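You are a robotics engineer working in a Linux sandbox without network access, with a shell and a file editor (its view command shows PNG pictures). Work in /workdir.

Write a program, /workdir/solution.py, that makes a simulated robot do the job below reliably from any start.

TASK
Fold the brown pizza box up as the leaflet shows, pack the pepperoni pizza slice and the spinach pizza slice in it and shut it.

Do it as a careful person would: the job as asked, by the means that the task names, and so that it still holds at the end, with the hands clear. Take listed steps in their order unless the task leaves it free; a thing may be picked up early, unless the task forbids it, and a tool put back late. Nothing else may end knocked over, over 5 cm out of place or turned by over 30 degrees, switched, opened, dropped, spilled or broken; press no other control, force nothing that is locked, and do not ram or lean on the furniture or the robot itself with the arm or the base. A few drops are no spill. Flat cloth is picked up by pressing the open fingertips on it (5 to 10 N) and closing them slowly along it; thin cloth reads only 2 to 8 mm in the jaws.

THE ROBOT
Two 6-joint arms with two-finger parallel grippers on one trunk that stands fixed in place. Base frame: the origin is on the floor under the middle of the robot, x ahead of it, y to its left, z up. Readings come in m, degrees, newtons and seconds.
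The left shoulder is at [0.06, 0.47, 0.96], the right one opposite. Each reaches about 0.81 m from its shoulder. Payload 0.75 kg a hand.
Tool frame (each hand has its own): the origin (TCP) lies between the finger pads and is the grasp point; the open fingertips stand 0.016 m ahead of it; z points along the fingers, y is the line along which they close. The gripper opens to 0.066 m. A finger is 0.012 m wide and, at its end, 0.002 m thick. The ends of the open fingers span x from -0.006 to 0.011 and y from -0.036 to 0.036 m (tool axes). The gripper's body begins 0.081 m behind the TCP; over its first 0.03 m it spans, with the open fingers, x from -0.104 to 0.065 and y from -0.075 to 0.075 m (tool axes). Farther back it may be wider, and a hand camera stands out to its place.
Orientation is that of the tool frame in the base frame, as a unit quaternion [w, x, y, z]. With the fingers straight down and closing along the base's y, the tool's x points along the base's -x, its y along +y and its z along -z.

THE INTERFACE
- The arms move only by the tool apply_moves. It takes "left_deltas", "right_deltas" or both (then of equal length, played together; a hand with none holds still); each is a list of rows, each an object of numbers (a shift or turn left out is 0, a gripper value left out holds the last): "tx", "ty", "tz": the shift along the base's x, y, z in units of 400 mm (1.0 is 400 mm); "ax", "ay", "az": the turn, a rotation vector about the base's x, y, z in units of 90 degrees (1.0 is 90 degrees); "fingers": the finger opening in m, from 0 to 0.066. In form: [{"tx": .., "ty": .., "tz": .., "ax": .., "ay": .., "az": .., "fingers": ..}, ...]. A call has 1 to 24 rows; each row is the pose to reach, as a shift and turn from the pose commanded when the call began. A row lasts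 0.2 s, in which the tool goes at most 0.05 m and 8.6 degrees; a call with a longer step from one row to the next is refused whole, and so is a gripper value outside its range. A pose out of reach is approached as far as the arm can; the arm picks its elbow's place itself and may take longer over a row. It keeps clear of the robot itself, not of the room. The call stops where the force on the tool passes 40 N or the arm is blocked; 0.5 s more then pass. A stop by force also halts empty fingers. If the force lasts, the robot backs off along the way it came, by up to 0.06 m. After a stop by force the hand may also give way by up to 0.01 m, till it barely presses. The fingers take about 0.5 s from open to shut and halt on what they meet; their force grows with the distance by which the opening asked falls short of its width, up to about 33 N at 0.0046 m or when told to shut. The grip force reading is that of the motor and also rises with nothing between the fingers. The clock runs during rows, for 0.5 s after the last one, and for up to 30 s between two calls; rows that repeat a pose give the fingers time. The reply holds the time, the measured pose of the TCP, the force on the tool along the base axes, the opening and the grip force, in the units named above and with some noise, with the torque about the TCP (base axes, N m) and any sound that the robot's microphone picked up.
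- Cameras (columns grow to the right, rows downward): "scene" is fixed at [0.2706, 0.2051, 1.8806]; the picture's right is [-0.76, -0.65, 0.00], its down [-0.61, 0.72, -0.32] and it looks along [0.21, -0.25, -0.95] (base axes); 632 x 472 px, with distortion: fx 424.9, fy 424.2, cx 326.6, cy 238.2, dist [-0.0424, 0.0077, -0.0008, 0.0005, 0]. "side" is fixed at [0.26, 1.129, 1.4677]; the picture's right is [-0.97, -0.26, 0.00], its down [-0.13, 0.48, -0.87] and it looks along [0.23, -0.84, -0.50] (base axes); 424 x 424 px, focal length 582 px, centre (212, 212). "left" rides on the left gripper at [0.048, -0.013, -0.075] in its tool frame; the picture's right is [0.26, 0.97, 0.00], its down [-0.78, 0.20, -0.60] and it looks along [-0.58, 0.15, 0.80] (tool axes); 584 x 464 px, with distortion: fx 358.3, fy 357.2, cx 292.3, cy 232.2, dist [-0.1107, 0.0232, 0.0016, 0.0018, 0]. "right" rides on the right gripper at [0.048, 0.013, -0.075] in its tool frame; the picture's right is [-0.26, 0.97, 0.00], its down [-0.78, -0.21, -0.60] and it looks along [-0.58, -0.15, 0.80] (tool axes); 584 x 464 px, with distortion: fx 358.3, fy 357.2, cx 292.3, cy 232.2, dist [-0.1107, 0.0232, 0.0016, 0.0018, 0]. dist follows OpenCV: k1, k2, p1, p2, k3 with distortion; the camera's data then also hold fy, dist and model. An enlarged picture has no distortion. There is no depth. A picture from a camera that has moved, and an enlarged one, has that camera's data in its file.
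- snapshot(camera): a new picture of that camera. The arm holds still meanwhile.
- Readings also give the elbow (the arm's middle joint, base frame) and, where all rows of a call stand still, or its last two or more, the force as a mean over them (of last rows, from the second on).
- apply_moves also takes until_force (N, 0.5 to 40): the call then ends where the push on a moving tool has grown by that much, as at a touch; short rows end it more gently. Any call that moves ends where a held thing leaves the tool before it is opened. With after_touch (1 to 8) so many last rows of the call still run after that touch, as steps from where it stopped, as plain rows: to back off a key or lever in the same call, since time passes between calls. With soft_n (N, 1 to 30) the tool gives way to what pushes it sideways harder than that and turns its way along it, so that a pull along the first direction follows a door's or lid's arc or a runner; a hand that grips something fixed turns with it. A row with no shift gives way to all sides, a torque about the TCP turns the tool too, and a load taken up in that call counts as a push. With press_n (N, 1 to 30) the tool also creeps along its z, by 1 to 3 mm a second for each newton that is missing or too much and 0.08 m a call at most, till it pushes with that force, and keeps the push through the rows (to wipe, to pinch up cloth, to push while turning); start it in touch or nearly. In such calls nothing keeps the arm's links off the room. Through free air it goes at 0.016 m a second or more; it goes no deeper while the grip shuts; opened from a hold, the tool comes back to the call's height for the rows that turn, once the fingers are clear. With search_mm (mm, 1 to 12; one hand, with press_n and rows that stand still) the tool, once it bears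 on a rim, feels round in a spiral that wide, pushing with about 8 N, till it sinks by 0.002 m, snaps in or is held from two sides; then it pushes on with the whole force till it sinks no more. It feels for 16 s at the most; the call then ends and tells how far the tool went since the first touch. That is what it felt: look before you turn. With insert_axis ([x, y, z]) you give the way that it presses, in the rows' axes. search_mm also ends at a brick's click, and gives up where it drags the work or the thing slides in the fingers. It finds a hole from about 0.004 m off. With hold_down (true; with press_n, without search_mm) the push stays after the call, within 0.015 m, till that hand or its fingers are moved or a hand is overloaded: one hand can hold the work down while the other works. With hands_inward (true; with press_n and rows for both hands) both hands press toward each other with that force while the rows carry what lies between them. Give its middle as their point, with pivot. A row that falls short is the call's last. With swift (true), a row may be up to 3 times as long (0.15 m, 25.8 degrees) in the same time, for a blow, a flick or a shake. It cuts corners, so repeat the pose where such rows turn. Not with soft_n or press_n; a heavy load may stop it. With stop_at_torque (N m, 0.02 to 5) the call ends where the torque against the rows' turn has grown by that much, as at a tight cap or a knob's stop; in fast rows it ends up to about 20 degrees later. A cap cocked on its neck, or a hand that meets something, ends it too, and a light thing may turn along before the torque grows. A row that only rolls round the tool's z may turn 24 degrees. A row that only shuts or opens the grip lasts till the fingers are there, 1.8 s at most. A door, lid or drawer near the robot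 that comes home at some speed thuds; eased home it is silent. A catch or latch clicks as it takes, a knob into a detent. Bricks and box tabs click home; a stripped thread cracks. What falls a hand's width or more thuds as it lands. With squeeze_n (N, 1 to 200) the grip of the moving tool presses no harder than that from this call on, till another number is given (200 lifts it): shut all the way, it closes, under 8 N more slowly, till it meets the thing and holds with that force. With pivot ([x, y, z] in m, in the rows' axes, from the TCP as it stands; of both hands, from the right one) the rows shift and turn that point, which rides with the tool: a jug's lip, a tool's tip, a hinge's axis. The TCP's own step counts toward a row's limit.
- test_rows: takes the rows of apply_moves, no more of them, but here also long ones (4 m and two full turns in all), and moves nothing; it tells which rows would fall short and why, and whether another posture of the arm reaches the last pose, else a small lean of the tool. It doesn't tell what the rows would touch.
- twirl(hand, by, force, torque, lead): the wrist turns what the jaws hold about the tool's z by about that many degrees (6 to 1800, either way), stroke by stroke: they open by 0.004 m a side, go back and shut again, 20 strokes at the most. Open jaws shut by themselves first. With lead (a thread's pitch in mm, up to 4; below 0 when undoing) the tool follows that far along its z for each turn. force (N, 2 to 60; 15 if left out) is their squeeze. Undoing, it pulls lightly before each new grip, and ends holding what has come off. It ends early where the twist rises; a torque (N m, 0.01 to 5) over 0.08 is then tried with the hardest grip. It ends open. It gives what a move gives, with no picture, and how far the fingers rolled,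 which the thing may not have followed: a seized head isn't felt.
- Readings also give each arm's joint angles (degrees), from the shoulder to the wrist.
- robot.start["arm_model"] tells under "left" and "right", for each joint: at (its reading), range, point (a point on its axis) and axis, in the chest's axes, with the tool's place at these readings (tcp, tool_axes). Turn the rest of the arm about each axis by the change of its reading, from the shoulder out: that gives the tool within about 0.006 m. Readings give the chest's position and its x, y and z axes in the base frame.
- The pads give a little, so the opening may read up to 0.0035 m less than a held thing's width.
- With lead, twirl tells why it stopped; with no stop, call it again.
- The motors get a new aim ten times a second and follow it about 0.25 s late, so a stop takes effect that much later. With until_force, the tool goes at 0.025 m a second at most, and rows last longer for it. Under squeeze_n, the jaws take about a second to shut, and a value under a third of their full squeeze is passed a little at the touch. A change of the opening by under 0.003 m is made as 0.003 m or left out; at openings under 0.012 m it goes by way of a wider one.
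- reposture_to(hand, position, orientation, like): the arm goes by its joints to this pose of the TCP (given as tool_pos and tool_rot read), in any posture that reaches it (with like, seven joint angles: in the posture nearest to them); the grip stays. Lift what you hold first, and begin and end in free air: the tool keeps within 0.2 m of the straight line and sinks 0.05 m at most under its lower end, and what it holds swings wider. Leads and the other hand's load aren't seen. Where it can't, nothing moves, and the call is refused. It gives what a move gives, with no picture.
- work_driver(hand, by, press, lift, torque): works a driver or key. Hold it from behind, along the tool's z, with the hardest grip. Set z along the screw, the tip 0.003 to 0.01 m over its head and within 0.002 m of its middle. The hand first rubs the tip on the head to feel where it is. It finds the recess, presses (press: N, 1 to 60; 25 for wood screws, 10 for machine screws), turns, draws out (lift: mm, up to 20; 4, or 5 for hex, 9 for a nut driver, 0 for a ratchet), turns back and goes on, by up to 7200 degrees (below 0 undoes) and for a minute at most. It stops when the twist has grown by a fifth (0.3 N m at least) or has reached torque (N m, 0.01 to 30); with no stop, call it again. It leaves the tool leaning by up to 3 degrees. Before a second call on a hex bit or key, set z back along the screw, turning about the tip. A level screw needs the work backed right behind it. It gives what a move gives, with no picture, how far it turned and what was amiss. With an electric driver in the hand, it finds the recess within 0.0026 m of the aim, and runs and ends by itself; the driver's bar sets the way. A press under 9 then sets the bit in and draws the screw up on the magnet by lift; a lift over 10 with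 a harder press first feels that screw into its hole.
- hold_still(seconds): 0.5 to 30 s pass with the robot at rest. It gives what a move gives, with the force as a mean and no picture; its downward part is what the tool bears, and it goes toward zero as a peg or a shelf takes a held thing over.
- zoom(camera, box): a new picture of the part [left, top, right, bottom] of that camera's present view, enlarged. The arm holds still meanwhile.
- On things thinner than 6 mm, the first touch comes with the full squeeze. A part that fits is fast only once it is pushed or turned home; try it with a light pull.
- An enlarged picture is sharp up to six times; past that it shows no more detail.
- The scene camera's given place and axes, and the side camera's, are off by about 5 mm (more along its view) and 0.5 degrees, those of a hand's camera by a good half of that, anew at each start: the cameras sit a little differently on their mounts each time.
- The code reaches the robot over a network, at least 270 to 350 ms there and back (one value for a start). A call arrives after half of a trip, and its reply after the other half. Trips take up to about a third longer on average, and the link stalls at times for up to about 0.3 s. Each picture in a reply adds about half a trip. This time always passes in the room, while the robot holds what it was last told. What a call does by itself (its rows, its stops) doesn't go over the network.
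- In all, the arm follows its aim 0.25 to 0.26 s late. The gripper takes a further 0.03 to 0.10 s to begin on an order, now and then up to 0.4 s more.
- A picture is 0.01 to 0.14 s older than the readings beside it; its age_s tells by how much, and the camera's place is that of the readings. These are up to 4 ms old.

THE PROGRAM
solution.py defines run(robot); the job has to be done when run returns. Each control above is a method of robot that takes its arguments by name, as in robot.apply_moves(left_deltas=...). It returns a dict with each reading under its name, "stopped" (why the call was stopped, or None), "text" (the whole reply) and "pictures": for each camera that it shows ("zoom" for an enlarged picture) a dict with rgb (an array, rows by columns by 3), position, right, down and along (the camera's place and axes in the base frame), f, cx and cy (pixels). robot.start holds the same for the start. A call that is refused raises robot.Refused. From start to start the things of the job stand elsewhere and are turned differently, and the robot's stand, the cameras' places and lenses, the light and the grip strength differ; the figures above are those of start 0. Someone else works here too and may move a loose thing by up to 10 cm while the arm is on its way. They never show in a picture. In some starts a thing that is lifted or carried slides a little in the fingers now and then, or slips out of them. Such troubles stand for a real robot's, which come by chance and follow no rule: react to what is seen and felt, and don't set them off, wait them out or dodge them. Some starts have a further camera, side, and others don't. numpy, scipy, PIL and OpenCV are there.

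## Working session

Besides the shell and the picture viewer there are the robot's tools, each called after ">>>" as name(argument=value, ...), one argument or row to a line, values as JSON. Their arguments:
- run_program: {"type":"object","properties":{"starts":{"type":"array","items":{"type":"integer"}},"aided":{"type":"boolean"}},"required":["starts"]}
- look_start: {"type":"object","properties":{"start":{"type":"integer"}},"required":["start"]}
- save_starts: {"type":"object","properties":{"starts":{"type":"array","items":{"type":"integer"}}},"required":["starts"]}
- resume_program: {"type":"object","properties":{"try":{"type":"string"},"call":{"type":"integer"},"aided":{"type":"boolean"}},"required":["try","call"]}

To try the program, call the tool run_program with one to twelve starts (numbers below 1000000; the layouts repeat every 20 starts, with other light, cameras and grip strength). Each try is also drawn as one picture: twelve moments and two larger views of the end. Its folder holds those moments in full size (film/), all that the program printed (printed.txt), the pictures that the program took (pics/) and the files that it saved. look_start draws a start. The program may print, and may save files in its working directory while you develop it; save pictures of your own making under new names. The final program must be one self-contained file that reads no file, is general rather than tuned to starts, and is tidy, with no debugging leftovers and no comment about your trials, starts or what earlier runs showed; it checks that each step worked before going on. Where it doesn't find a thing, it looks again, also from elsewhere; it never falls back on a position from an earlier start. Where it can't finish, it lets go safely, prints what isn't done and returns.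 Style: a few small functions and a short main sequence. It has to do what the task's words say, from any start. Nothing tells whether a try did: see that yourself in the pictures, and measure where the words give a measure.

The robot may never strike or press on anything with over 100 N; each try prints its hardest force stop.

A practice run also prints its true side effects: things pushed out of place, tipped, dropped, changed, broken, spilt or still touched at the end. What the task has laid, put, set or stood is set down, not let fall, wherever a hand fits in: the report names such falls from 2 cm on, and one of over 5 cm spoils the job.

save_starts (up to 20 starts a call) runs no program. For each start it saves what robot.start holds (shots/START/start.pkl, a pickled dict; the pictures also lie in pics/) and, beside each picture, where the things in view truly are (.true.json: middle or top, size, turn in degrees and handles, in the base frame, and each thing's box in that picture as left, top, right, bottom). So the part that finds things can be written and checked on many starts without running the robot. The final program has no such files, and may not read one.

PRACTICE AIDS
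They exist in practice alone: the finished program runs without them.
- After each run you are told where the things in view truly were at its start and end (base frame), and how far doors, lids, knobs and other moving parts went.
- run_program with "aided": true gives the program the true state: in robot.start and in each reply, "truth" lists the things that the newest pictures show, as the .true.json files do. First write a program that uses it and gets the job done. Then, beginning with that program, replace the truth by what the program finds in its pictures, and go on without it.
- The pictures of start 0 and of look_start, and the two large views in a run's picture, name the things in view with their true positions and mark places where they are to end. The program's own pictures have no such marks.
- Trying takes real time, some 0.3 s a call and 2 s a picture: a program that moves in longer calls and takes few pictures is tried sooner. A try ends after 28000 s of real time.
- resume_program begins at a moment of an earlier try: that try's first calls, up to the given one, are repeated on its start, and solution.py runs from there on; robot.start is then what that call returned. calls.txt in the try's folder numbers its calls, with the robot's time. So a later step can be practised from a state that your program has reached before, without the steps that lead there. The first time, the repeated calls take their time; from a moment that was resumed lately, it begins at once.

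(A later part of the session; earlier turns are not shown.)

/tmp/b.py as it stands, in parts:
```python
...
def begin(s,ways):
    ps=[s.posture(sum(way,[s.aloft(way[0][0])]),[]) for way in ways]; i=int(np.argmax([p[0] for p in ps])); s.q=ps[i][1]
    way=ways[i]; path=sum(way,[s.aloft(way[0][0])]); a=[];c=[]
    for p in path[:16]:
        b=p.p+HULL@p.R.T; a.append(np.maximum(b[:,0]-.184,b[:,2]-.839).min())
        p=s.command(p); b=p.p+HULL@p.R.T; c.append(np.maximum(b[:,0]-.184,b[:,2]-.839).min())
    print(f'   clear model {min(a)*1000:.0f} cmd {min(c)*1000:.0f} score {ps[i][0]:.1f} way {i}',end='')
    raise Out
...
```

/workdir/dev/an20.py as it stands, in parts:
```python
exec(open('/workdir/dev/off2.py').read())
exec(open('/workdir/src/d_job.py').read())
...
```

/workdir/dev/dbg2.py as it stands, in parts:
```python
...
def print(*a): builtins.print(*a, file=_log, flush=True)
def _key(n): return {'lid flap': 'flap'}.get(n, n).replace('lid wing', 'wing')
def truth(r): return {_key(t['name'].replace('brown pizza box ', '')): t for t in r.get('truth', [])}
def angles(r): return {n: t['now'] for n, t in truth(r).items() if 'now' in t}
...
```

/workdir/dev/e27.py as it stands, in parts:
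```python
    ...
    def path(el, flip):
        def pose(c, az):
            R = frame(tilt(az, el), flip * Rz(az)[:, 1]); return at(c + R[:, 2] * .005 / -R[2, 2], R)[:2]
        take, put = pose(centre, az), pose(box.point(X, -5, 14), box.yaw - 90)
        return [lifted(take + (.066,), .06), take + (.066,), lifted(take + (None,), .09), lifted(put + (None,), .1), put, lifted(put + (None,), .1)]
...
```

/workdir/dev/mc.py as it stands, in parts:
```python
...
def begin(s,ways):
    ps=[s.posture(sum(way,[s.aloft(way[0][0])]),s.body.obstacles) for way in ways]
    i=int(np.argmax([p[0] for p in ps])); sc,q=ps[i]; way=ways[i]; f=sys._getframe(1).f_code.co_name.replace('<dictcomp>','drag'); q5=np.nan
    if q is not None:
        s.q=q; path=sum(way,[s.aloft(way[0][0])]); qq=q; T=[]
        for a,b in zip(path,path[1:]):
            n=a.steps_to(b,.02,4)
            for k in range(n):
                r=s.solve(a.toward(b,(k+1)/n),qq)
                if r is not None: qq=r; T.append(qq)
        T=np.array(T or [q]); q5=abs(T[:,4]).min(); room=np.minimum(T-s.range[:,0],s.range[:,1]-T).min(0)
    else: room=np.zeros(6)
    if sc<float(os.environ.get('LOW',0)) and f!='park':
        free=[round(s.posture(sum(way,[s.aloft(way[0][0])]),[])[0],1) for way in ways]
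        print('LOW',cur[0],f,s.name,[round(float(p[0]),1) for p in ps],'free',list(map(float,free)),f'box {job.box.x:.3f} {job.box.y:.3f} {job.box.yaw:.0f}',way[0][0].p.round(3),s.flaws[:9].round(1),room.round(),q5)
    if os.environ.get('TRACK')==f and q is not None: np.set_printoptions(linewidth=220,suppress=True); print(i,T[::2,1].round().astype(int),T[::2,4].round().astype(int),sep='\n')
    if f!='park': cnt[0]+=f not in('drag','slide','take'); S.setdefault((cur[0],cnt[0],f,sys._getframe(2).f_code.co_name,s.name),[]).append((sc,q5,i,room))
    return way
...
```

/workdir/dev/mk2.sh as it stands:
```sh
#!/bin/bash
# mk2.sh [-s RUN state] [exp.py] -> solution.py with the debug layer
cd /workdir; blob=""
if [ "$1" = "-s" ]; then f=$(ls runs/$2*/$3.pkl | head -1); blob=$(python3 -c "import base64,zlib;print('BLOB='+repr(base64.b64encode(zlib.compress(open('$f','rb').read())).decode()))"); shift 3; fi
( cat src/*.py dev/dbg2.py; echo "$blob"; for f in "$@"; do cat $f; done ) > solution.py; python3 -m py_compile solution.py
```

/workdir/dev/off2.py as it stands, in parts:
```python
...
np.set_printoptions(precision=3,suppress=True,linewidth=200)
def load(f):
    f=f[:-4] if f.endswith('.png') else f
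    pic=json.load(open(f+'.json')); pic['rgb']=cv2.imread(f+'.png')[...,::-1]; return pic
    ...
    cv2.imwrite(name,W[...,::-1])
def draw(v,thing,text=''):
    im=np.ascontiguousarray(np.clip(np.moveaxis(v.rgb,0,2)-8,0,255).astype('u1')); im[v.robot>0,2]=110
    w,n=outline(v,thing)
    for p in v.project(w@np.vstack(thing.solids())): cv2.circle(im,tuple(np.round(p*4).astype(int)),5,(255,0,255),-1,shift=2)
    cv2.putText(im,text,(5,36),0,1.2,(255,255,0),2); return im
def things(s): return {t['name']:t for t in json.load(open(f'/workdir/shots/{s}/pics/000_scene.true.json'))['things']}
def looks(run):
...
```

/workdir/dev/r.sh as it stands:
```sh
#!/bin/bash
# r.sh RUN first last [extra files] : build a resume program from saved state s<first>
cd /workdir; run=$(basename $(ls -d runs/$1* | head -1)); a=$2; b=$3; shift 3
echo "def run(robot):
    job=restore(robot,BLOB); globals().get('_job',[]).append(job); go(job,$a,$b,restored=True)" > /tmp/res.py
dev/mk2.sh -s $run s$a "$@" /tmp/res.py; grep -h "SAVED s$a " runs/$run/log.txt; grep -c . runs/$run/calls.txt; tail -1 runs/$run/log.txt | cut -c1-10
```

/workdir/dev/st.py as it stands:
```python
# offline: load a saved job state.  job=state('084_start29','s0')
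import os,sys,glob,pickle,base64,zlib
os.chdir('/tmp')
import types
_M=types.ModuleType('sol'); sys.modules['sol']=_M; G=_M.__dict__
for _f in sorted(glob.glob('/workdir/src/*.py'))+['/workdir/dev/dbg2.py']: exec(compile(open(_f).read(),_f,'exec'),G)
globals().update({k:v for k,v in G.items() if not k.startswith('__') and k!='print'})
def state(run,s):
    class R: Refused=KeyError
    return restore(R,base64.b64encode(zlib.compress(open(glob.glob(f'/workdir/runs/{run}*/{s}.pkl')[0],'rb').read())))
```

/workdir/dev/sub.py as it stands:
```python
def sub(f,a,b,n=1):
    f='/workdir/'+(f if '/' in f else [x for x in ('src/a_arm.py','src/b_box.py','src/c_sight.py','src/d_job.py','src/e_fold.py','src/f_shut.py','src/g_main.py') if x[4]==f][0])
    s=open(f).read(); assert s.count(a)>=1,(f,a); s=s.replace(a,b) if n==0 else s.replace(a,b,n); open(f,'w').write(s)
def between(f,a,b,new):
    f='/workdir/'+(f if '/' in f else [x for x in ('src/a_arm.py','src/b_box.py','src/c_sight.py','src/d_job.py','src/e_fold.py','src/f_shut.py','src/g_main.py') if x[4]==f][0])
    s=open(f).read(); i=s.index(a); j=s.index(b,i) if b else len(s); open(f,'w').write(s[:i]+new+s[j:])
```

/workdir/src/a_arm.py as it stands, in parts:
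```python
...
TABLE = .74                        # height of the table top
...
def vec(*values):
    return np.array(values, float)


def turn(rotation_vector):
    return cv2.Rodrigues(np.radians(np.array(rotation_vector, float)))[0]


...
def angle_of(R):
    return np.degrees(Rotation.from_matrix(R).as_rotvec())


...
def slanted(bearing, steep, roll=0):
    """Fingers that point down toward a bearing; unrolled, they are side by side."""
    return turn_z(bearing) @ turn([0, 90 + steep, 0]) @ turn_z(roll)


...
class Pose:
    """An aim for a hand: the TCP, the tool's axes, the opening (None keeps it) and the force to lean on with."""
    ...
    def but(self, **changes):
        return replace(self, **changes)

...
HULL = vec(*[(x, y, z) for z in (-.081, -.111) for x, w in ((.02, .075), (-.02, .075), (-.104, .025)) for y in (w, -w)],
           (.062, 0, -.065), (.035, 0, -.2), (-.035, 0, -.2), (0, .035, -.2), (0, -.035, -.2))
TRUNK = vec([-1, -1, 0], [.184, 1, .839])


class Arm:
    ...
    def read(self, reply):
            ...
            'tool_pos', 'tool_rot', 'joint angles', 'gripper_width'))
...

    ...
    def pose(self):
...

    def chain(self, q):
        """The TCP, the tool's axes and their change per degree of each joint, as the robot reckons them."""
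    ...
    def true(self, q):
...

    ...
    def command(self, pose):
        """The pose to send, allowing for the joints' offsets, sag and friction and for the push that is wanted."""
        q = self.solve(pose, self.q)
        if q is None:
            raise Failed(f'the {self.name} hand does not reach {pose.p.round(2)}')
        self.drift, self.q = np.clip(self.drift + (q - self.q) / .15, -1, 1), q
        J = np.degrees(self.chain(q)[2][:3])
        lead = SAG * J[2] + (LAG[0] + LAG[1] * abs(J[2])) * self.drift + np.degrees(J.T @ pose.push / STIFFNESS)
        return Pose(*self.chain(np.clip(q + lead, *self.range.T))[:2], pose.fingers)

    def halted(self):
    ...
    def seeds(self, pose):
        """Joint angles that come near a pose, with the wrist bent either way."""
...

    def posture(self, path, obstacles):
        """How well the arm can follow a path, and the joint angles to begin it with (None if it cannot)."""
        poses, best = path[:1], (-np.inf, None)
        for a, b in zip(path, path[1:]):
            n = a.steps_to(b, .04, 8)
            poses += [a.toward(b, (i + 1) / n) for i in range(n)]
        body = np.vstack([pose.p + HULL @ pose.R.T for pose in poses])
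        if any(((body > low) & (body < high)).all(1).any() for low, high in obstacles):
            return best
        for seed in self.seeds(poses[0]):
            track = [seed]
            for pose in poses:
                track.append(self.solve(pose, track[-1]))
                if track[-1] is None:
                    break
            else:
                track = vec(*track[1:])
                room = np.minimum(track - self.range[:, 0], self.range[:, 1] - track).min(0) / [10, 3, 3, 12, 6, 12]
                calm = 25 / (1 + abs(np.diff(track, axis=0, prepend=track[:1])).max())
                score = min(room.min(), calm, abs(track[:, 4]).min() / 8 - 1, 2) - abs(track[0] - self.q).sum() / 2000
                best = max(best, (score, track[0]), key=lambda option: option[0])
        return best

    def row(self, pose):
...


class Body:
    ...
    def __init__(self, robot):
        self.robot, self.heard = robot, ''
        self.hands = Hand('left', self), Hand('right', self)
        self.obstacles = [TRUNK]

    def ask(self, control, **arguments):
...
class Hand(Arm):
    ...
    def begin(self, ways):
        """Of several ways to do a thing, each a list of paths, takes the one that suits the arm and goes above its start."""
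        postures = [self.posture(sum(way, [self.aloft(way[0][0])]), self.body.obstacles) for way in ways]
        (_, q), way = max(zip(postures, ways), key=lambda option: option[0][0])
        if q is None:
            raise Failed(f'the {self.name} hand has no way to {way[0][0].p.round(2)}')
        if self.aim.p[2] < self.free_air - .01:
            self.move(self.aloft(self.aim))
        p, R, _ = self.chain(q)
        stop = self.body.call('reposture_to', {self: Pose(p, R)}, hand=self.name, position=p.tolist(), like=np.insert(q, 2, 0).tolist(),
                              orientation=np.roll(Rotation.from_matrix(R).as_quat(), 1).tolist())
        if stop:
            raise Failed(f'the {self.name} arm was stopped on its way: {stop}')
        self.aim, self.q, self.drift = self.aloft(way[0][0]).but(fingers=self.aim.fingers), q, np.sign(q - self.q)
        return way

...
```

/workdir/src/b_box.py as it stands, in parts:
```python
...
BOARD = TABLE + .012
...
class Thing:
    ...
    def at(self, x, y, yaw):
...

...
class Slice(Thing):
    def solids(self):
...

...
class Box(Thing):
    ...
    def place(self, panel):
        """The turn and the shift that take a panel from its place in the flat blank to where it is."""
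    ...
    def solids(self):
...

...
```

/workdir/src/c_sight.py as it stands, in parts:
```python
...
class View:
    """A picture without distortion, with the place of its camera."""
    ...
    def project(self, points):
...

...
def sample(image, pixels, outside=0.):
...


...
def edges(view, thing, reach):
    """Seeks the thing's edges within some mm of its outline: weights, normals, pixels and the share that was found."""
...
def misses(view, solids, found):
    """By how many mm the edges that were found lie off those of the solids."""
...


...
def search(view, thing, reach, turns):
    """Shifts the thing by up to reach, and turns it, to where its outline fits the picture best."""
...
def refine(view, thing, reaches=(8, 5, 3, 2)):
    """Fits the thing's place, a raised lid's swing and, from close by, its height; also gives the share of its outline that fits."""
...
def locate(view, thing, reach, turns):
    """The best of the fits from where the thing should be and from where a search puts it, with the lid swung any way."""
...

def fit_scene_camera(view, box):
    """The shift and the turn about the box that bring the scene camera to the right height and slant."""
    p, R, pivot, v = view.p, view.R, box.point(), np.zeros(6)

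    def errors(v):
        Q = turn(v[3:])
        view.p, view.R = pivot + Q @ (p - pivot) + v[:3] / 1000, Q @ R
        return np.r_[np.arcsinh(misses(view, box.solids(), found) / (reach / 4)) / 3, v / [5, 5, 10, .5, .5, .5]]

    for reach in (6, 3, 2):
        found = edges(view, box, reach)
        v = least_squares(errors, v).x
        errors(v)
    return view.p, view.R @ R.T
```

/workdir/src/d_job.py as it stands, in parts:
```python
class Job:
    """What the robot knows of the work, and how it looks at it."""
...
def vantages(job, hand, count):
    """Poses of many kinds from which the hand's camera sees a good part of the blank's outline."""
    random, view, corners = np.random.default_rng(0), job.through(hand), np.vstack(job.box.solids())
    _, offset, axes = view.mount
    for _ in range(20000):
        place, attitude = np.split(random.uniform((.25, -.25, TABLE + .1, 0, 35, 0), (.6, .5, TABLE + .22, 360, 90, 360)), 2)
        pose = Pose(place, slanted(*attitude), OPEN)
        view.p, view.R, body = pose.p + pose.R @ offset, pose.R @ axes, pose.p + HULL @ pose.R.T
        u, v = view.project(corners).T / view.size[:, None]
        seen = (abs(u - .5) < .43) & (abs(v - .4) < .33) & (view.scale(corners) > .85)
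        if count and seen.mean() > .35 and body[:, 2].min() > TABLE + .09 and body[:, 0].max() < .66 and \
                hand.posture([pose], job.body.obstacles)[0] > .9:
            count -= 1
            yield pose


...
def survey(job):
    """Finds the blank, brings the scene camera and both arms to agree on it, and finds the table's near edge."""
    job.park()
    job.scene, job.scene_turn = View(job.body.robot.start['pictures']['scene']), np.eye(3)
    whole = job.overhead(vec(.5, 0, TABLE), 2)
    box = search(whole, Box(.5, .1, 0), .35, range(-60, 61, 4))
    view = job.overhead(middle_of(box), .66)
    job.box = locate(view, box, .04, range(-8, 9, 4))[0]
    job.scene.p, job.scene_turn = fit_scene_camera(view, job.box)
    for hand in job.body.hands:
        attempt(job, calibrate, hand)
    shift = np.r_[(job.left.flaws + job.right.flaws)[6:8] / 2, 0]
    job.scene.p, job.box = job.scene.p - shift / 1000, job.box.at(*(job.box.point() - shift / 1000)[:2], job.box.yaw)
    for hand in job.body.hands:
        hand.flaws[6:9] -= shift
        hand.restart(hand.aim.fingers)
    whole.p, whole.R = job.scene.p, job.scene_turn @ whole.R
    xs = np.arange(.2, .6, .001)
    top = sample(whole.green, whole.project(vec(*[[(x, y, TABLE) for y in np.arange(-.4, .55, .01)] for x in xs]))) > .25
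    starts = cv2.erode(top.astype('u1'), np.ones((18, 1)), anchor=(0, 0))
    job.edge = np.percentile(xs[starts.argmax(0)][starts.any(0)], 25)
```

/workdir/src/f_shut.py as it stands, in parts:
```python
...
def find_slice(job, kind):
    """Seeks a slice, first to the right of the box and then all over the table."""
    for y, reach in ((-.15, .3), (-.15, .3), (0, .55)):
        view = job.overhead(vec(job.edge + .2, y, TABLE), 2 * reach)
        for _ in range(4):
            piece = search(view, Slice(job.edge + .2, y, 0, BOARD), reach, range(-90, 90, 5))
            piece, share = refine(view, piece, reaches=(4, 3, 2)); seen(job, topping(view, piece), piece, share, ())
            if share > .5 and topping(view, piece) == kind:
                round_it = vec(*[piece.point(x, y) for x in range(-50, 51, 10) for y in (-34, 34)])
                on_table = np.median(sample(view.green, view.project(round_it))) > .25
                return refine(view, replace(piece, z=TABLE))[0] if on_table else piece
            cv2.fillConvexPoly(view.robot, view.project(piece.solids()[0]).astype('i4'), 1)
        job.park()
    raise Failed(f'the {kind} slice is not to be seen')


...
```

```bash
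cd /workdir && cat > /tmp/e.py <<'E'
exec(open('/workdir/dev/sub.py').read())
between('c','def fit_scene_camera',None,'''def fit_scene_camera(view, box):
    """Corrects the camera's height and slant till the blank has its true size and shape; gives the blank's place."""
    p, R, v = view.p, view.R, np.zeros(9)

    def varied(v):
        view.p, view.R = p + v[:3] / 1000, turn(v[3:6]) @ R
        return box.at(box.x + v[6] / 1000, box.y + v[7] / 1000, box.yaw + v[8])

    def errors(v):
        miss = misses(view, varied(v).solids(), found) / (reach / 4)
        return np.r_[np.arcsinh(miss) / 3, v / [4, 4, 8, .3, .3, .3, 100, 100, 10]]

    for reach in (8, 5, 3, 2):
        found = edges(view, varied(v), reach)
        v = least_squares(errors, v).x
    return varied(v)


def near_edge(view):
    """Where the green of the table begins, ahead of the robot."""
    xs, ys = np.arange(.25, .5, .001), np.arange(-.4, .55, .005)
    rises = [gaussian_filter(sample(view.green, view.project(vec(*[[(x + slope * (y - .15), y, TABLE) for y in ys] for x in xs]))).mean(1),
                             2, order=1) for slope in np.linspace(-.02, .02, 9)]
    return xs[np.max(rises, 0).argmax()]
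''')
sub('d','''    job.box = locate(view, box, .04, range(-8, 9, 4))[0]
    job.scene.p, job.scene_turn = fit_scene_camera(view, job.box)
''','''    given = view.R
    job.box = fit_scene_camera(view, locate(view, box, .04, range(-8, 9, 4))[0])
    job.scene.p, job.scene_turn = view.p, view.R @ given.T
''')
between('d',"    xs = np.arange(.2, .6, .001)",None,"    job.edge = near_edge(whole)\n")
sub('f',"""                on_table = np.median(sample(view.green, view.project(round_it))) > .25
""","""                on_table = np.median(sample(view.rgb[1] - view.rgb[0], view.project(round_it))) > 0
""")
E
python3 /tmp/e.py; cat > /tmp/c.py <<'E'
exec(open('/workdir/dev/st.py').read())
exec(open('/workdir/dev/off2.py').read().split('def load')[1].join(['def load','']).split('def draw')[0])
import time
for d in sorted(glob.glob('/workdir/runs/07[6-8]*')+glob.glob('/workdir/runs/084*')):
    if not os.path.exists(d+'/s0.pkl'): continue
    run=d.split('/')[-1]; job=state(run,'s0'); Z=sorted(glob.glob(d+'/pics/*zoom*.png'))
    whole,v=View(load(Z[0])),View(load(Z[1])); s=int(run.split('start')[1])%20
    T={t['name']:t for t in json.load(open(f'/workdir/shots/{s}/pics/000_scene.true.json'))['things']}; b=T['brown pizza box']
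    box=search(whole,Box(.5,.1,0),.35,range(-60,61,4)); box,sh=locate(v,box,.04,range(-8,9,4)); R=v.R; p=v.p
    f=fit_scene_camera(v,box); Q=v.R@R.T; whole.p,whole.R=v.p,Q@whole.R; t=time.time(); e=near_edge(whole); t=time.time()-t
    db=(vec(f.x,f.y)-b['centre'][:2])*1000
    sp=T['spinach pizza slice']; pc=refine(whole,search(whole,Slice(*sp['centre'][:2],sp['yaw']+90,BOARD),.025,[0]),(4,3,2))[0]
    print(run,f'share {sh:.2f}->{edges(v,f,2)[3]:.2f} dz {(v.p-p)[2]*1000:5.1f}',angle_of(Q).round(2),'box',db.round(1),f"{(f.yaw-b['yaw'])%360-180:.1f}",'slice-box',((vec(pc.x,pc.y)-sp['centre'][:2])*1000-db).round(1),f'edge {e:.3f} true {e-db[0]/1000:.3f} {t:.1f}s')
E
python3 /tmp/c.py
```

```text
076_start16 share 0.93->0.97 dz  -8.4 [-0.07 -0.09  0.  ] box [-1.6  5. ] 0.1 slice-box [0.3 4.8] edge 0.350 true 0.352 0.2s
076_start19 share 0.97->0.98 dz  -2.3 [-0.13  0.23  0.  ] box [0.9 8.9] -0.0 slice-box [-4.4  2.9] edge 0.352 true 0.351 0.2s
076_start3 share 0.97->0.98 dz -11.7 [ 0.65  0.23 -0.  ] box [-10.8   2.2] -0.3 slice-box [-2.4  3.7] edge 0.337 true 0.348 0.2s
076_start4 share 0.87->0.97 dz -14.6 [ 0.64 -0.06 -0.  ] box [ 0.6 -5.9] 0.1 slice-box [-7.   2.9] edge 0.348 true 0.347 0.2s
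076_start9 share 0.94->0.99 dz  -7.9 [ 0.17  0.33 -0.  ] box [-5.6 -0.2] -0.1 slice-box [-2.9  3.3] edge 0.343 true 0.349 0.2s
077_start22 share 0.65->0.98 dz -11.9 [0.19 0.49 0.  ] box [-2.3 -1.4] -0.1 slice-box [-5.9  1.8] edge 0.346 true 0.348 0.2s
077_start25 share 0.98->0.98 dz  -3.1 [ 0.19  0.   -0.  ] box [ 2.1 -0.2] 0.2 slice-box [-2.7  3.3] edge 0.349 true 0.347 0.2s
077_start26 share 0.58->0.97 dz -20.7 [-0.06  0.17 -0.  ] box [-0.4 -3.7] 0.2 slice-box [-4.2  3.9] edge 0.349 true 0.349 0.2s
077_start27 share 0.86->0.98 dz  -9.3 [-0.29  0.07 -0.  ] box [-4.   6.1] -0.6 slice-box [-6.7  1.3] edge 0.342 true 0.346 0.2s
077_start28 share 0.96->0.97 dz  -1.0 [ 0.33  0.05 -0.  ] box [-8.2  3.2] -0.5 slice-box [-2.   3.4] edge 0.343 true 0.351 0.2s
077_start30 share 0.96->0.96 dz   0.3 [ 0.15  0.19 -0.  ] box [-3.2  2.3] 0.6 slice-box [0.4 5.1] edge 0.348 true 0.351 0.2s
078_start26 share 0.58->0.97 dz -20.9 [-0.06  0.16 -0.  ] box [-0.3 -3.6] 0.2 slice-box [-4.1  3.9] edge 0.349 true 0.349 0.2s
078_start27 share 0.86->0.97 dz  -9.3 [-0.28  0.07 -0.  ] box [-4.1  6.3] -0.7 slice-box [-6.9  1.3] edge 0.342 true 0.346 0.2s
078_start30 share 0.96->0.96 dz   0.3 [ 0.15  0.17 -0.  ] box [-2.9  2.4] 0.6 slice-box [0.4 5.1] edge 0.348 true 0.351 0.2s
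078_start31 share 0.98->0.98 dz  -3.0 [ 0.18  0.06 -0.  ] box [-0.6  2.6] 0.1 slice-box [1.5 4.7] edge 0.348 true 0.349 0.2s
078_start32 share 0.77->0.93 dz -12.3 [ 0.23  0.03 -0.  ] box [-11.    0.8] 1.0 slice-box [1.5 6.5] edge 0.340 true 0.351 0.2s
078_start33 share 0.74->0.98 dz -12.7 [0.22 0.33 0.  ] box [-3.3 -8.7] 0.5 slice-box [-1.   3.3] edge 0.343 true 0.346 0.2s
078_start34 share 0.69->0.98 dz -10.4 [ 0.34  0.46 -0.  ] box [-6.6 -5.1] -0.3 slice-box [-2.8  3.6] edge 0.340 true 0.347 0.2s
078_start35 share 0.54->0.98 dz -18.4 [ 0.61  0.25 -0.  ] box [-9.  15.6] -0.1 slice-box [-4.   8.9] edge 0.343 true 0.352 0.2s
084_start29 share 0.51->0.98 dz -26.8 [-0.    0.59 -0.  ] box [-16.4  -1.3] -0.3 slice-box [-5.1  3.4] edge 0.334 true 0.350 0.2s
084_start36 share 0.98->0.98 dz  -7.5 [ 0.11 -0.17  0.  ] box [-1.1 -2.5] 0.4 slice-box [2.8 4.6] edge 0.350 true 0.351 0.2s
084_start37 share 0.95->0.96 dz  -5.7 [-0.02  0.12 -0.  ] box [ 6.7 -9.9] -0.3 slice-box [-2.7  2.1] edge 0.357 true 0.350 0.2s
084_start38 share 0.61->0.98 dz -19.2 [-0.02  0.43 -0.  ] box [-11.2   6.9] 0.3 slice-box [-2.7  3.7] edge 0.335 true 0.346 0.2s
```

```bash
cd /workdir && cat > /tmp/e.py <<'E'
exec(open('/workdir/dev/sub.py').read())
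sub('a','''TRUNK = vec([-1, -1, 0], [.184, 1, .839])
''','''TRUNK = .186, .841                 # a hand has to keep ahead of this x, or above this z


def intrusion(pose):
    """The shift that takes a hand clear of the robot's trunk."""
    x, z = np.maximum(TRUNK - (pose.p + HULL @ pose.R.T)[:, ::2], 0).T
    return vec((x * (x < z)).max(), 0, (z * (z <= x)).max())
''')
sub('a','''        return Pose(*self.chain(np.clip(q + lead, *self.range.T))[:2], pose.fingers)
''','''        sent = Pose(*self.chain(np.clip(q + lead, *self.range.T))[:2], pose.fingers)
        return sent.but(p=sent.p + intrusion(sent))
''')
sub('a','def posture(self, path, obstacles):','def posture(self, path):')
sub('a','''        body = np.vstack([pose.p + HULL @ pose.R.T for pose in poses])
        if any(((body > low) & (body < high)).all(1).any() for low, high in obstacles):
            return best
        for seed in self.seeds(poses[0]):
''','''        cramped = max(intrusion(pose).max() for pose in poses) / .004
        for seed in self.seeds(poses[0]) * int(cramped < 4):
''')
sub('a',"8 - 1, 2) - abs(track[0]","8 - 1, 2) - cramped - abs(track[0]")
sub('a',"        self.obstacles = [TRUNK]\n","")
sub('a',", self.body.obstacles) for way",") for way")
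sub('a',"        if self.aim.p[2] < self.free_air - .01:\n","        if self.pose.p[2] < self.free_air - .02:\n")
sub('d'," and \\\n                hand.posture([pose], job.body.obstacles)[0] > .9:"," and hand.posture([pose])[0] > .9:")
E
python3 /tmp/e.py; grep -n "obstacles" src/*.py; sed -i 's/,s.body.obstacles)/)/; s/,\[\])\[0\]/)[0]/' dev/mc.py; cat dev/mcx.py 2>/dev/null; dev/r.sh 084_start29 0 1
```

```text
SAVED s0 at call 82
120
[119] fail
```

>>> resume_program(
  try="084_start29",
  call=82,
  aided=true,
)

```text
start 29: the program ran to its end; ended at 388 s after 111 calls; force stops 0; side effects: none; picture: runs/086_start29/film.png
truly, at the start (base frame, m): brown pizza box middle [0.478, 0.203, 0.741], turned -174.0 degrees; pepperoni pizza slice middle [0.599, -0.297, 0.763], turned -76.0 degrees; brown pizza box inside top [0.478, 0.201, 0.743], turned -174.0 degrees; spinach pizza slice middle [0.732, -0.271, 0.763], turned -83.0 degrees; brown pizza box right side middle [0.362, 0.191, 0.741], turned to 0.0 degrees (shut 90.0, open 0.0); brown pizza box right back ear middle [0.375, 0.071, 0.741], turned to 0.0 degrees (shut 90.0, open 0.0); brown pizza box right front ear middle [0.35, 0.313, 0.741], turned to -0.0 degrees (shut 90.0, open 0.0); brown pizza box back wall middle [0.49, 0.083, 0.741], turned to -0.0 degrees (shut 90.0, open 0.0); brown pizza box front wall middle [0.465, 0.323, 0.741], turned to -0.0 degrees (shut 90.0, open 0.0); brown pizza box wall top middle [0.462, 0.35, 0.741], turned to -0.0 degrees (shut 90.0, open 0.0); brown pizza box inner wall middle [0.46, 0.377, 0.741], turned to 0.0 degrees (shut 90.0, open 0.0); brown pizza box left side middle [0.593, 0.215, 0.741], turned to 0.0 degrees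 (shut 90.0, open 0.0); brown pizza box right lid wing middle [0.397, -0.046, 0.741], turned to 0.0 degrees (shut 90.0, open 0.0); brown pizza box left back ear middle [0.605, 0.095, 0.741], turned to 0.0 degrees (shut 90.0, open 0.0); brown pizza box lid middle [0.502, -0.032, 0.741], turned to 0.0 degrees (shut 90.0, open 0.0); brown pizza box left front ear middle [0.58, 0.337, 0.741], turned to -0.0 degrees (shut 90.0, open 0.0)
truly, at the end (base frame, m): brown pizza box middle [0.428, 0.201, 0.742], turned 0.0 degrees; pepperoni pizza slice middle [0.599, -0.297, 0.763], turned -76.0 degrees; brown pizza box inside top [0.428, 0.203, 0.743], turned 0.0 degrees; spinach pizza slice middle [0.732, -0.271, 0.763], turned -83.0 degrees; brown pizza box lid flap middle [0.425, 0.548, 0.742], turned to 1.0 degrees (shut 90.0, open 0.0); brown pizza box left lid wing middle [0.32, 0.44, 0.742], turned to 0.9 degrees (shut 90.0, open 0.0); brown pizza box lid middle [0.426, 0.437, 0.741], turned to 0.1 degrees (shut 90.0, open 0.0); brown pizza box left back ear middle [0.331, 0.321, 0.765], turned to -1.2 degrees (shut 90.0, open 0.0); brown pizza box right lid wing middle [0.532, 0.442, 0.742], turned to 1.0 degrees (shut 90.0, open 0.0)
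truly, parts that move: brown pizza box right side turns from 90 (shut) to 0 (open) degrees: 0 at the start, 0 to 140 on the way, 81.5 at the end; brown pizza box right back ear turns from 90 (shut) to 0 (open) degrees: 0 at the start, -11.4 to 0 on the way, -1 at the end; brown pizza box right front ear turns from 90 (shut) to 0 (open) degrees: -0 at the start, -11.4 to -0 on the way, -0.9 at the end; brown pizza box back wall turns from 90 (shut) to 0 (open) degrees: -0 at the start, -1.2 to 0.7 on the way, -0.1 at the end; brown pizza box front wall turns from 90 (shut) to 0 (open) degrees: -0 at the start, -0.7 to 0.4 on the way, 0.4 at the end; brown pizza box wall top turns from 90 (shut) to 0 (open) degrees: -0 at the start, -0.1 to 0.2 on the way, 0.2 at the end; brown pizza box inner wall turns from 90 (shut) to 0 (open) degrees: 0 at the start, 0 to 0.2 on the way, 0.2 at the end; brown pizza box left side turns from 90 (shut) to 0 (open) degrees: 0 at the start, 0 to 140.7 on the way, 81 at the end
```

```bash
cd /workdir && cut -c1-200 runs/086_start29/log.txt | grep -v "look\|confirm"; cat dev/x1.py; cut -c1-200 runs/083*/log.txt | head -50; sed -n '/== 7/,/== 9/p' runs/084_start36/log.txt | cut -c1-200
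```

```text
SAVED s0 at call 0
== 0 fold_side right
TEXT 4 ["left joints allow a turn about the tool's z of: [200.0, -150.0]", "right joints allow a turn about the tool's z of: [200.0, -140.0]"]
TEXT 30 ["left hand out of reach, approached as far as the arm can: row 1 (row 1: the arm would meet the robot's body; short by 0.003 m and 0.0 degrees)"]
fold_side: a move was stopped: left hand out of reach, approached as far as the arm can: row 1 (row 1: the arm would meet the robot's body; short by 0.003 m and 0.0 degrees)
[31] MISS:  ([0.432, 0.242], 2, 0) l[  7  -1 -15]F[ 1 -1  4]w46
TEXT 34 ["left hand out of reach, approached as far as the arm can: row 3 (row 3: the arm would meet the robot's body; short by 0.012 m and 0.0 degrees)"]
TEXT 35 ["left hand out of reach, approached as far as the arm can: row 1 (row 1: the arm would meet the robot's body; short by 0.037 m and 1.0 degrees)"]
TEXT 36 ["left hand out of reach, approached as far as the arm can: row 1 (row 1: the arm would meet the robot's body; short by 0.036 m and 1.0 degrees)"]
fold_side: a move was stopped: left hand out of reach, approached as far as the arm can: row 1 (row 1: the arm would meet the robot's body; short by 0.036 m and 1.0 degrees)
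[37] MISS:  ([0.428, 0.243], 2, 6) l[ 23   3 -96]F[ 2 -5 -7]w66
TEXT 39 ["left hand out of reach, approached as far as the arm can: row 1 (row 1: the arm would meet the robot's body; short by 0.008 m and 0.0 degrees)"]
[61] scooped: rs=41 ([0.432, 0.246], 2, 2) l[11  0  1]F[ 1 -5 -6]w2
[69] bent: rbe=-11 rfe=-11 rs=140 ([0.423, 0.248], 1, 0) l[-1  0  4]F[-9  4 10]w3
      check -0.146
SAVED s1 at call 75
== 1 fold_side left
[95] scooped: ls=40 rs=82 ([0.434, 0.201], -179, 2) l[7 0 1]F[ 3 -4 -6]w2
[103] bent: lbe=-13 lfe=-13 ls=141 ([0.431, 0.199], -180, 1) l[ 0 -2  4]F[-8  4 10]w3
      check -0.215
[110] end:  ([0.428, 0.201], -180, 0) 
def run(robot):
    job=restore(robot,BLOB); _grip=Hand.grip; n=[0]
    def grip(self,width,squeeze=None,wait=.8):
        w=_grip(self,width,squeeze,wait)
        if squeeze==200 and not n[0]: n[0]=1; mark(job,'pinched'); raise Failed('test')
        return w
    Hand.grip=grip
    go(job,7,8,restored=True)
SAVED s7 at call 0
== 7 roll_front
[1]   look (0.391,0.079,-187) 0.98 d=[-3.4 -4.5] -0.5 
TEXT 3 ["left joints allow a turn about the tool's z of: [270.0, -70.0]"]
[4]   confirm (0.391,0.079,-188) 0.97 d=[-3.5 -4.8] -0.5 
TEXT 7 ["right joints allow a turn about the tool's z of: [160.0, -190.0]"]
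[10] risen: fw=77 iw=3 lbe=87 lfe=88 ls=83 rbe=89 rfe=90 rs=83 wt=64 ([0.394, 0.084], -187, 0) l[-1  1 -2]F[-1  1 17]w45 r[ 3 -4  1]F[ -7 -10   4]w65
[29] rolled [ 0.6 -2.4 -2.2]: fw=89 iw=53 lfe=90 ls=90 rs=90 wt=98 ([0.394, 0.084], -187, 0) l[-1  1 -2]F[ 0  0 16]w45 r[-2  0  0]F[ -9 -10   6]w26
[32] pinched: iw=64 wt=95 ([0.394, 0.084], -187, 0) l[-1  1 -2]F[ 0  2 16]w45 r[-1  5  4]F[-6 -7  5]w20
roll_front: test
[33] MISS:  ([0.394, 0.084], -187, 0) l[-1  1 -2]F[ 0  2 16]w45 r[-1  5  4]F[-6 -7  5]w20
[43]   look (0.386,0.081,-188) 0.77 d=[-2.5 -5.4] -0.5 
[46]   confirm (0.386,0.080,-188) 0.73 d=[-2.7 -6.1] -0.6 
[52] risen: fw=51 iw=34 lbe=83 ls=83 rbe=80 rs=82 wt=57 ([0.389, 0.086], -187, 0) l[ 0  0 -2]F[ 2 -2 14]w45 r[1 1 0]F[-7 -9  2]w66
STOP 59 stopped in row 1 (right hand): the force on the tool passed its limit at 40 N (the readings are from after the stop); the commanded pose is now the measured one
TEXT 59 ['stops so far: 1, the hardest at 40 N']
roll_front: a move was stopped: stopped in row 1 (right hand): the force on the tool passed its limit at 40 N (the readings are from after the stop); the commanded pose is now the measured one
[60] MISS: fw=69 ([0.39, 0.087], -186, 0) l[ 0  0 -1]F[-1  3  5]w45 r[ 4  5 17]F[2 2 5]w66
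[70]   look (0.387,0.092,-187) 0.75 d=[-2.3 -5.7] -0.7 
[73]   confirm (0.386,0.092,-187) 0.63 d=[-2.8 -6. ] -0.9 
[81]   look (0.390,0.077,-188) 0.75 d=[-2.9 -5.5] -0.7 
[84]   confirm (0.390,0.076,-188) 0.71 d=[-3.2 -6.2] -0.9 
[90] risen: fw=51 ([0.393, 0.081], -187, 0) l[-1  0 -2]F[ 2 -1 17]w45 r[2 0 2]F[-8 -9  2]w66
STOP 96 stopped in row 2 (right hand): the force on the tool passed its limit at 40 N (the readings are from after the stop); the commanded pose is now the measured one
roll_front: a move was stopped: stopped in row 2 (right hand): the force on the tool passed its limit at 40 N (the readings are from after the stop); the commanded pose is now the measured one
[97] MISS: fw=57 ([0.394, 0.083], -187, 0) l[ 0  1 -1]F[-2  1  5]w45 r[ 4 -4 12]F[5 4 6]w66
[107]   look (0.391,0.082,-187) 0.75 d=[-3.3 -5.5] -1.0 
[110]   confirm (0.391,0.082,-187) 0.70 d=[-3.3 -6.2] -1.0 
[116] risen: fw=51 ([0.394, 0.088], -186, 0) l[-2  1 -2]F[-3  3 18]w45 r[2 0 1]F[-8 -9  1]w66
STOP 122 stopped in row 2 (right hand): the force on the tool passed its limit at 40 N (the readings are from after the stop); the commanded pose is now the measured one
roll_front: a move was stopped: stopped in row 2 (right hand): the force on the tool passed its limit at 40 N (the readings are from after the stop); the commanded pose is now the measured one
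[123] MISS: fw=65 ([0.394, 0.088], -186, 0) l[-2  1 -2]F[-2  2  6]w45 r[ 3  2 16]F[2 2 5]w66
FAILED a move was stopped: stopped in row 2 (right hand): the force on the tool passed its limit at 40 N (the readings are from after the stop); the commanded pose is now the measured one
[133] failed:  ([0.398, 0.095], -187, 0) 
== 7 roll_front
[346]   look (0.401,0.078,-187) 0.94 d=[-0.5  0.9] 0.8 
[349]   confirm (0.401,0.078,-187) 0.89 d=[-1.1  0.6] 0.8 
[355] risen: fw=84 iw=2 wt=55 ([0.402, 0.078], -188, 0) l[ 0  1 -1]F[ 1 -2 14]w45 r[ 3 -4  0]F[ -8 -10   2]w66
[375] rolled [ 1.8 -4.1 -1.8]: fw=89 iw=55 ls=90 rs=90 wt=98 ([0.401, 0.078], -188, 0) l[ 0  1 -1]F[ 0  1 13]w45 r[ 1 -2  1]F[-11  -9   4]w29
[378] pinched: iw=71 lfe=90 wt=91 ([0.401, 0.077], -188, 0) l[ 0  0 -1]F[ 1  0 14]w45 r[1 5 4]F[-3 -3  5]w19
[380] rocked: iw=111 ls=88 rs=88 wt=61 ([0.4, 0.076], -188, 0) l[-2 -1 -1]F[ 0 -1 14]w45 r[0 1 0]F[13 17 -7]w14
[382] astride: fw=90 iw=109 rfe=90 wt=71 ([0.399, 0.075], -188, 0) l[-2 -2 -1]F[ 4 -3 16]w45 r[-1 -2  2]F[-14 -18   7]w8
HEARD 383 ['heard: click, click']
[384] down: iw=100 wt=81 ([0.399, 0.075], -188, 0) l[-2 -2 -1]F[ 2 -4 14]w45 r[-1 -2 -6]F[ 0  1 19]w9
[386] open:  ([0.399, 0.075], -188, 0) l[-2 -2 -1]F[ 3 -3 15]w45 r[ 0  0 -1]F[-12 -15   3]w9
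[394]   look (0.399,0.076,-187) 0.98 d=[-0.  1.] 0.7 
      check -0.494
SAVED s8 at call 394
== 8 lock_front
[395]   look (0.399,0.076,-187) 0.99 d=[0.2 1.2] 0.7 
[398]   confirm (0.399,0.076,-187) 0.99 d=[0.1 0.8] 0.6 
[401] pressed: iw=89 wt=90 ([0.399, 0.075], -188, 0) r[-2  1 -2]F[ 5  6 28]w50
[405]   look (0.399,0.076,-187) 0.98 d=[-0.1  0.7] 0.7 
[408]   confirm (0.399,0.075,-187) 0.98 d=[-0.2  0.4] 0.7 
[411] pressed:  ([0.399, 0.075], -188, 0) r[-2  0 -2]F[-2 -4 27]w50
SAVED s9 at call 412
== 9 raise_back
```

```bash
cd /workdir && cat > dev/x3.py <<'E'
def run(robot):
    job=Job(robot); h=job.left
    for flip in (1,-1):
        R0=slanted(0,60,90*flip)
        try: h.begin([[[Pose(vec(.36,.21,.89),R0)]]])
        except Failed as e: print(flip,e); continue
        for steep in (30,45,57,75,90):
            R=slanted(0,steep,90*flip); out=[]
            for z in (.72,.74,.76,.78,.80,.82):
                xs=np.linspace(.36,.222,24); hi=None
                for rnd in range(2):
                    r=robot.test_rows(left_deltas=[h.row(Pose(vec(x,.21,z),R)) for x in xs])
                    if not out and steep==45 and not rnd: print(r['text'][:600])
                    m=re.search(r'row (\d+)[^\n]*?(meet|joint|stretch|posture)',r['text'])
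                    if not m: hi=None; break
                    k=int(m[1])-1; hi=xs[k]; why=m[2]; xs=np.linspace(hi+.007,hi-.001,9)
                if hi is None: out.append(None); continue
                p=Pose(vec(hi,.21,z),R); b=p.p+HULL@R.T; d=np.minimum(TRUNK[0]-b[:,0],TRUNK[1]-b[:,2])
                out.append(f'{z}:{hi:.3f}{why[0]}({d.max()*1000:.0f},{d.argmax()})')
            print(flip,steep,*out)
E
dev/mk2.sh dev/x3.py
```

```text
(no output)
```

>>> run_program(
  starts=[29,36],
  aided=true,
)

```text
start 29: the program ran to its end; ended at 56 s after 122 calls; force stops 0; side effects: none; picture: runs/087_start29/film.png
truly, at the start (base frame, m): brown pizza box middle [0.478, 0.203, 0.741], turned -174.0 degrees; pepperoni pizza slice middle [0.599, -0.297, 0.763], turned -76.0 degrees; brown pizza box inside top [0.478, 0.201, 0.743], turned -174.0 degrees; spinach pizza slice middle [0.732, -0.271, 0.763], turned -83.0 degrees; brown pizza box right side middle [0.362, 0.191, 0.741], turned to 0.0 degrees (shut 90.0, open 0.0); brown pizza box right back ear middle [0.375, 0.071, 0.741], turned to 0.0 degrees (shut 90.0, open 0.0); brown pizza box right front ear middle [0.35, 0.313, 0.741], turned to -0.0 degrees (shut 90.0, open 0.0); brown pizza box back wall middle [0.49, 0.083, 0.741], turned to -0.0 degrees (shut 90.0, open 0.0); brown pizza box front wall middle [0.465, 0.323, 0.741], turned to -0.0 degrees (shut 90.0, open 0.0); brown pizza box wall top middle [0.462, 0.35, 0.741], turned to -0.0 degrees (shut 90.0, open 0.0); brown pizza box inner wall middle [0.46, 0.377, 0.741], turned to 0.0 degrees (shut 90.0, open 0.0); brown pizza box left side middle [0.593, 0.215, 0.741], turned to 0.0 degrees (shut 90.0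, open 0.0); brown pizza box right lid wing middle [0.397, -0.046, 0.741], turned to 0.0 degrees (shut 90.0, open 0.0); brown pizza box left back ear middle [0.605, 0.095, 0.741], turned to 0.0 degrees (shut 90.0, open 0.0); brown pizza box lid middle [0.502, -0.032, 0.741], turned to 0.0 degrees (shut 90.0, open 0.0); brown pizza box left front ear middle [0.58, 0.337, 0.741], turned to -0.0 degrees (shut 90.0, open 0.0)
truly, at the end (base frame, m): brown pizza box middle [0.478, 0.203, 0.741], turned -174.0 degrees; pepperoni pizza slice middle [0.599, -0.297, 0.763], turned -76.0 degrees; brown pizza box inside top [0.478, 0.201, 0.743], turned -174.0 degrees; spinach pizza slice middle [0.732, -0.271, 0.763], turned -83.0 degrees; brown pizza box right side middle [0.362, 0.191, 0.741], turned to 0.0 degrees (shut 90.0, open 0.0); brown pizza box right front ear middle [0.35, 0.313, 0.741], turned to -0.0 degrees (shut 90.0, open 0.0); brown pizza box right back ear middle [0.375, 0.071, 0.741], turned to 0.0 degrees (shut 90.0, open 0.0); brown pizza box front wall middle [0.465, 0.323, 0.741], turned to -0.0 degrees (shut 90.0, open 0.0); brown pizza box wall top middle [0.462, 0.35, 0.741], turned to -0.0 degrees (shut 90.0, open 0.0); brown pizza box back wall middle [0.49, 0.083, 0.741], turned to -0.0 degrees (shut 90.0, open 0.0); brown pizza box inner wall middle [0.46, 0.377, 0.741], turned to 0.0 degrees (shut 90.0, open 0.0); brown pizza box left side middle [0.593, 0.215, 0.741], turned to 0.0 degrees (shut 90.0, open 0.0); brown pizza box left front ear middle [0.58, 0.337, 0.741], turned to -0.0 degrees (shut 90.0, open 0.0); brown pizza box right lid wing middle [0.397, -0.046, 0.741], turned to 0.0 degrees (shut 90.0, open 0.0); brown pizza box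 left back ear middle [0.605, 0.095, 0.741], turned to 0.0 degrees (shut 90.0, open 0.0); brown pizza box lid middle [0.502, -0.032, 0.741], turned to 0.0 degrees (shut 90.0, open 0.0)
truly, parts that move: brown pizza box right side turns from 90 (shut) to 0 (open) degrees: 0 at the start, 0 to 0 on the way, 0 at the end; brown pizza box right back ear turns from 90 (shut) to 0 (open) degrees: 0 at the start, 0 to 0 on the way, 0 at the end; brown pizza box right front ear turns from 90 (shut) to 0 (open) degrees: -0 at the start, -0 to -0 on the way, -0 at the end; brown pizza box back wall turns from 90 (shut) to 0 (open) degrees: -0 at the start, -0 to -0 on the way, -0 at the end; brown pizza box front wall turns from 90 (shut) to 0 (open) degrees: -0 at the start, -0 to -0 on the way, -0 at the end; brown pizza box wall top turns from 90 (shut) to 0 (open) degrees: -0 at the start, -0 to -0 on the way, -0 at the end; brown pizza box inner wall turns from 90 (shut) to 0 (open) degrees: 0 at the start, 0 to 0 on the way, 0 at the end; brown pizza box left side turns from 90 (shut) to 0 (open) degrees: 0 at the start, 0 to 0 on the way, 0 at the end

start 36: the program ran to its end; ended at 48 s after 122 calls; force stops 0; side effects: none; picture: runs/087_start36/film.png
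truly, at the start (base frame, m): brown pizza box middle [0.515, 0.257, 0.741], turned 152.0 degrees; pepperoni pizza slice middle [0.454, -0.223, 0.763], turned -106.0 degrees; brown pizza box inside top [0.514, 0.255, 0.743], turned 152.0 degrees; spinach pizza slice middle [0.583, -0.268, 0.763], turned -113.0 degrees; brown pizza box right back ear middle [0.356, 0.206, 0.741], turned to 0.0 degrees (shut 90.0, open 0.0); brown pizza box right lid wing middle [0.308, 0.096, 0.741], turned to 0.0 degrees (shut 90.0, open 0.0); brown pizza box back wall middle [0.458, 0.15, 0.741], turned to -0.0 degrees (shut 90.0, open 0.0); brown pizza box lid middle [0.403, 0.049, 0.741], turned to 0.0 degrees (shut 90.0, open 0.0); brown pizza box right side middle [0.413, 0.312, 0.741], turned to 0.0 degrees (shut 90.0, open 0.0); brown pizza box lid flap middle [0.35, -0.049, 0.741], turned to 0.0 degrees (shut 90.0, open 0.0); brown pizza box left lid wing middle [0.494, -0.004, 0.741], turned to 0.0 degrees (shut 90.0, open 0.0); brown pizza box left back ear middle [0.56, 0.096, 0.741], turned to 0.0 degrees (shut 90.0, open 0.0); brown pizza box right front ear middle [0.472, 0.419, 0.741], turned to -0.0 degrees (shut 90.0, open 0.0)
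truly, at the end (base frame, m): brown pizza box middle [0.515, 0.257, 0.741], turned 152.0 degrees; pepperoni pizza slice middle [0.454, -0.223, 0.763], turned -106.0 degrees; brown pizza box inside top [0.514, 0.255, 0.743], turned 152.0 degrees; spinach pizza slice middle [0.583, -0.268, 0.763], turned -113.0 degrees; brown pizza box right back ear middle [0.356, 0.206, 0.741], turned to 0.0 degrees (shut 90.0, open 0.0); brown pizza box right side middle [0.413, 0.312, 0.741], turned to 0.0 degrees (shut 90.0, open 0.0); brown pizza box back wall middle [0.458, 0.15, 0.741], turned to -0.0 degrees (shut 90.0, open 0.0); brown pizza box right lid wing middle [0.308, 0.096, 0.741], turned to 0.0 degrees (shut 90.0, open 0.0); brown pizza box lid middle [0.403, 0.049, 0.741], turned to 0.0 degrees (shut 90.0, open 0.0); brown pizza box right front ear middle [0.472, 0.419, 0.741], turned to -0.0 degrees (shut 90.0, open 0.0); brown pizza box left back ear middle [0.56, 0.096, 0.741], turned to 0.0 degrees (shut 90.0, open 0.0); brown pizza box front wall middle [0.572, 0.363, 0.741], turned to -0.0 degrees (shut 90.0, open 0.0); brown pizza box left side middle [0.617, 0.202, 0.741], turned to 0.0 degrees (shut 90.0, open 0.0); brown pizza box left lid wing middle [0.494, -0.004, 0.741], turned to 0.0 degrees (shut 90.0, open 0.0); brown pizza box lid flap middle [0.35, -0.049, 0.741], turned to 0.0 degrees (shut 90.0, open 0.0); brown pizza box wall top middle [0.585, 0.387, 0.741], turned to -0.0 degrees (shut 90.0, open 0.0)
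truly, parts that move: brown pizza box right back ear turns from 90 (shut) to 0 (open) degrees: 0 at the start, 0 to 0 on the way, 0 at the end; brown pizza box right lid wing turns from 90 (shut) to 0 (open) degrees: 0 at the start, 0 to 0 on the way, 0 at the end; brown pizza box back wall turns from 90 (shut) to 0 (open) degrees: -0 at the start, -0 to -0 on the way, -0 at the end; brown pizza box lid turns from 90 (shut) to 0 (open) degrees: 0 at the start, 0 to 0 on the way, 0 at the end; brown pizza box right side turns from 90 (shut) to 0 (open) degrees: 0 at the start, 0 to 0 on the way, 0 at the end; brown pizza box lid flap turns from 90 (shut) to 0 (open) degrees: 0 at the start, 0 to 0 on the way, 0 at the end; brown pizza box left lid wing turns from 90 (shut) to 0 (open) degrees: 0 at the start, 0 to 0 on the way, 0 at the end; brown pizza box left back ear turns from 90 (shut) to 0 (open) degrees: 0 at the start, 0 to 0 on the way, 0 at the end
```

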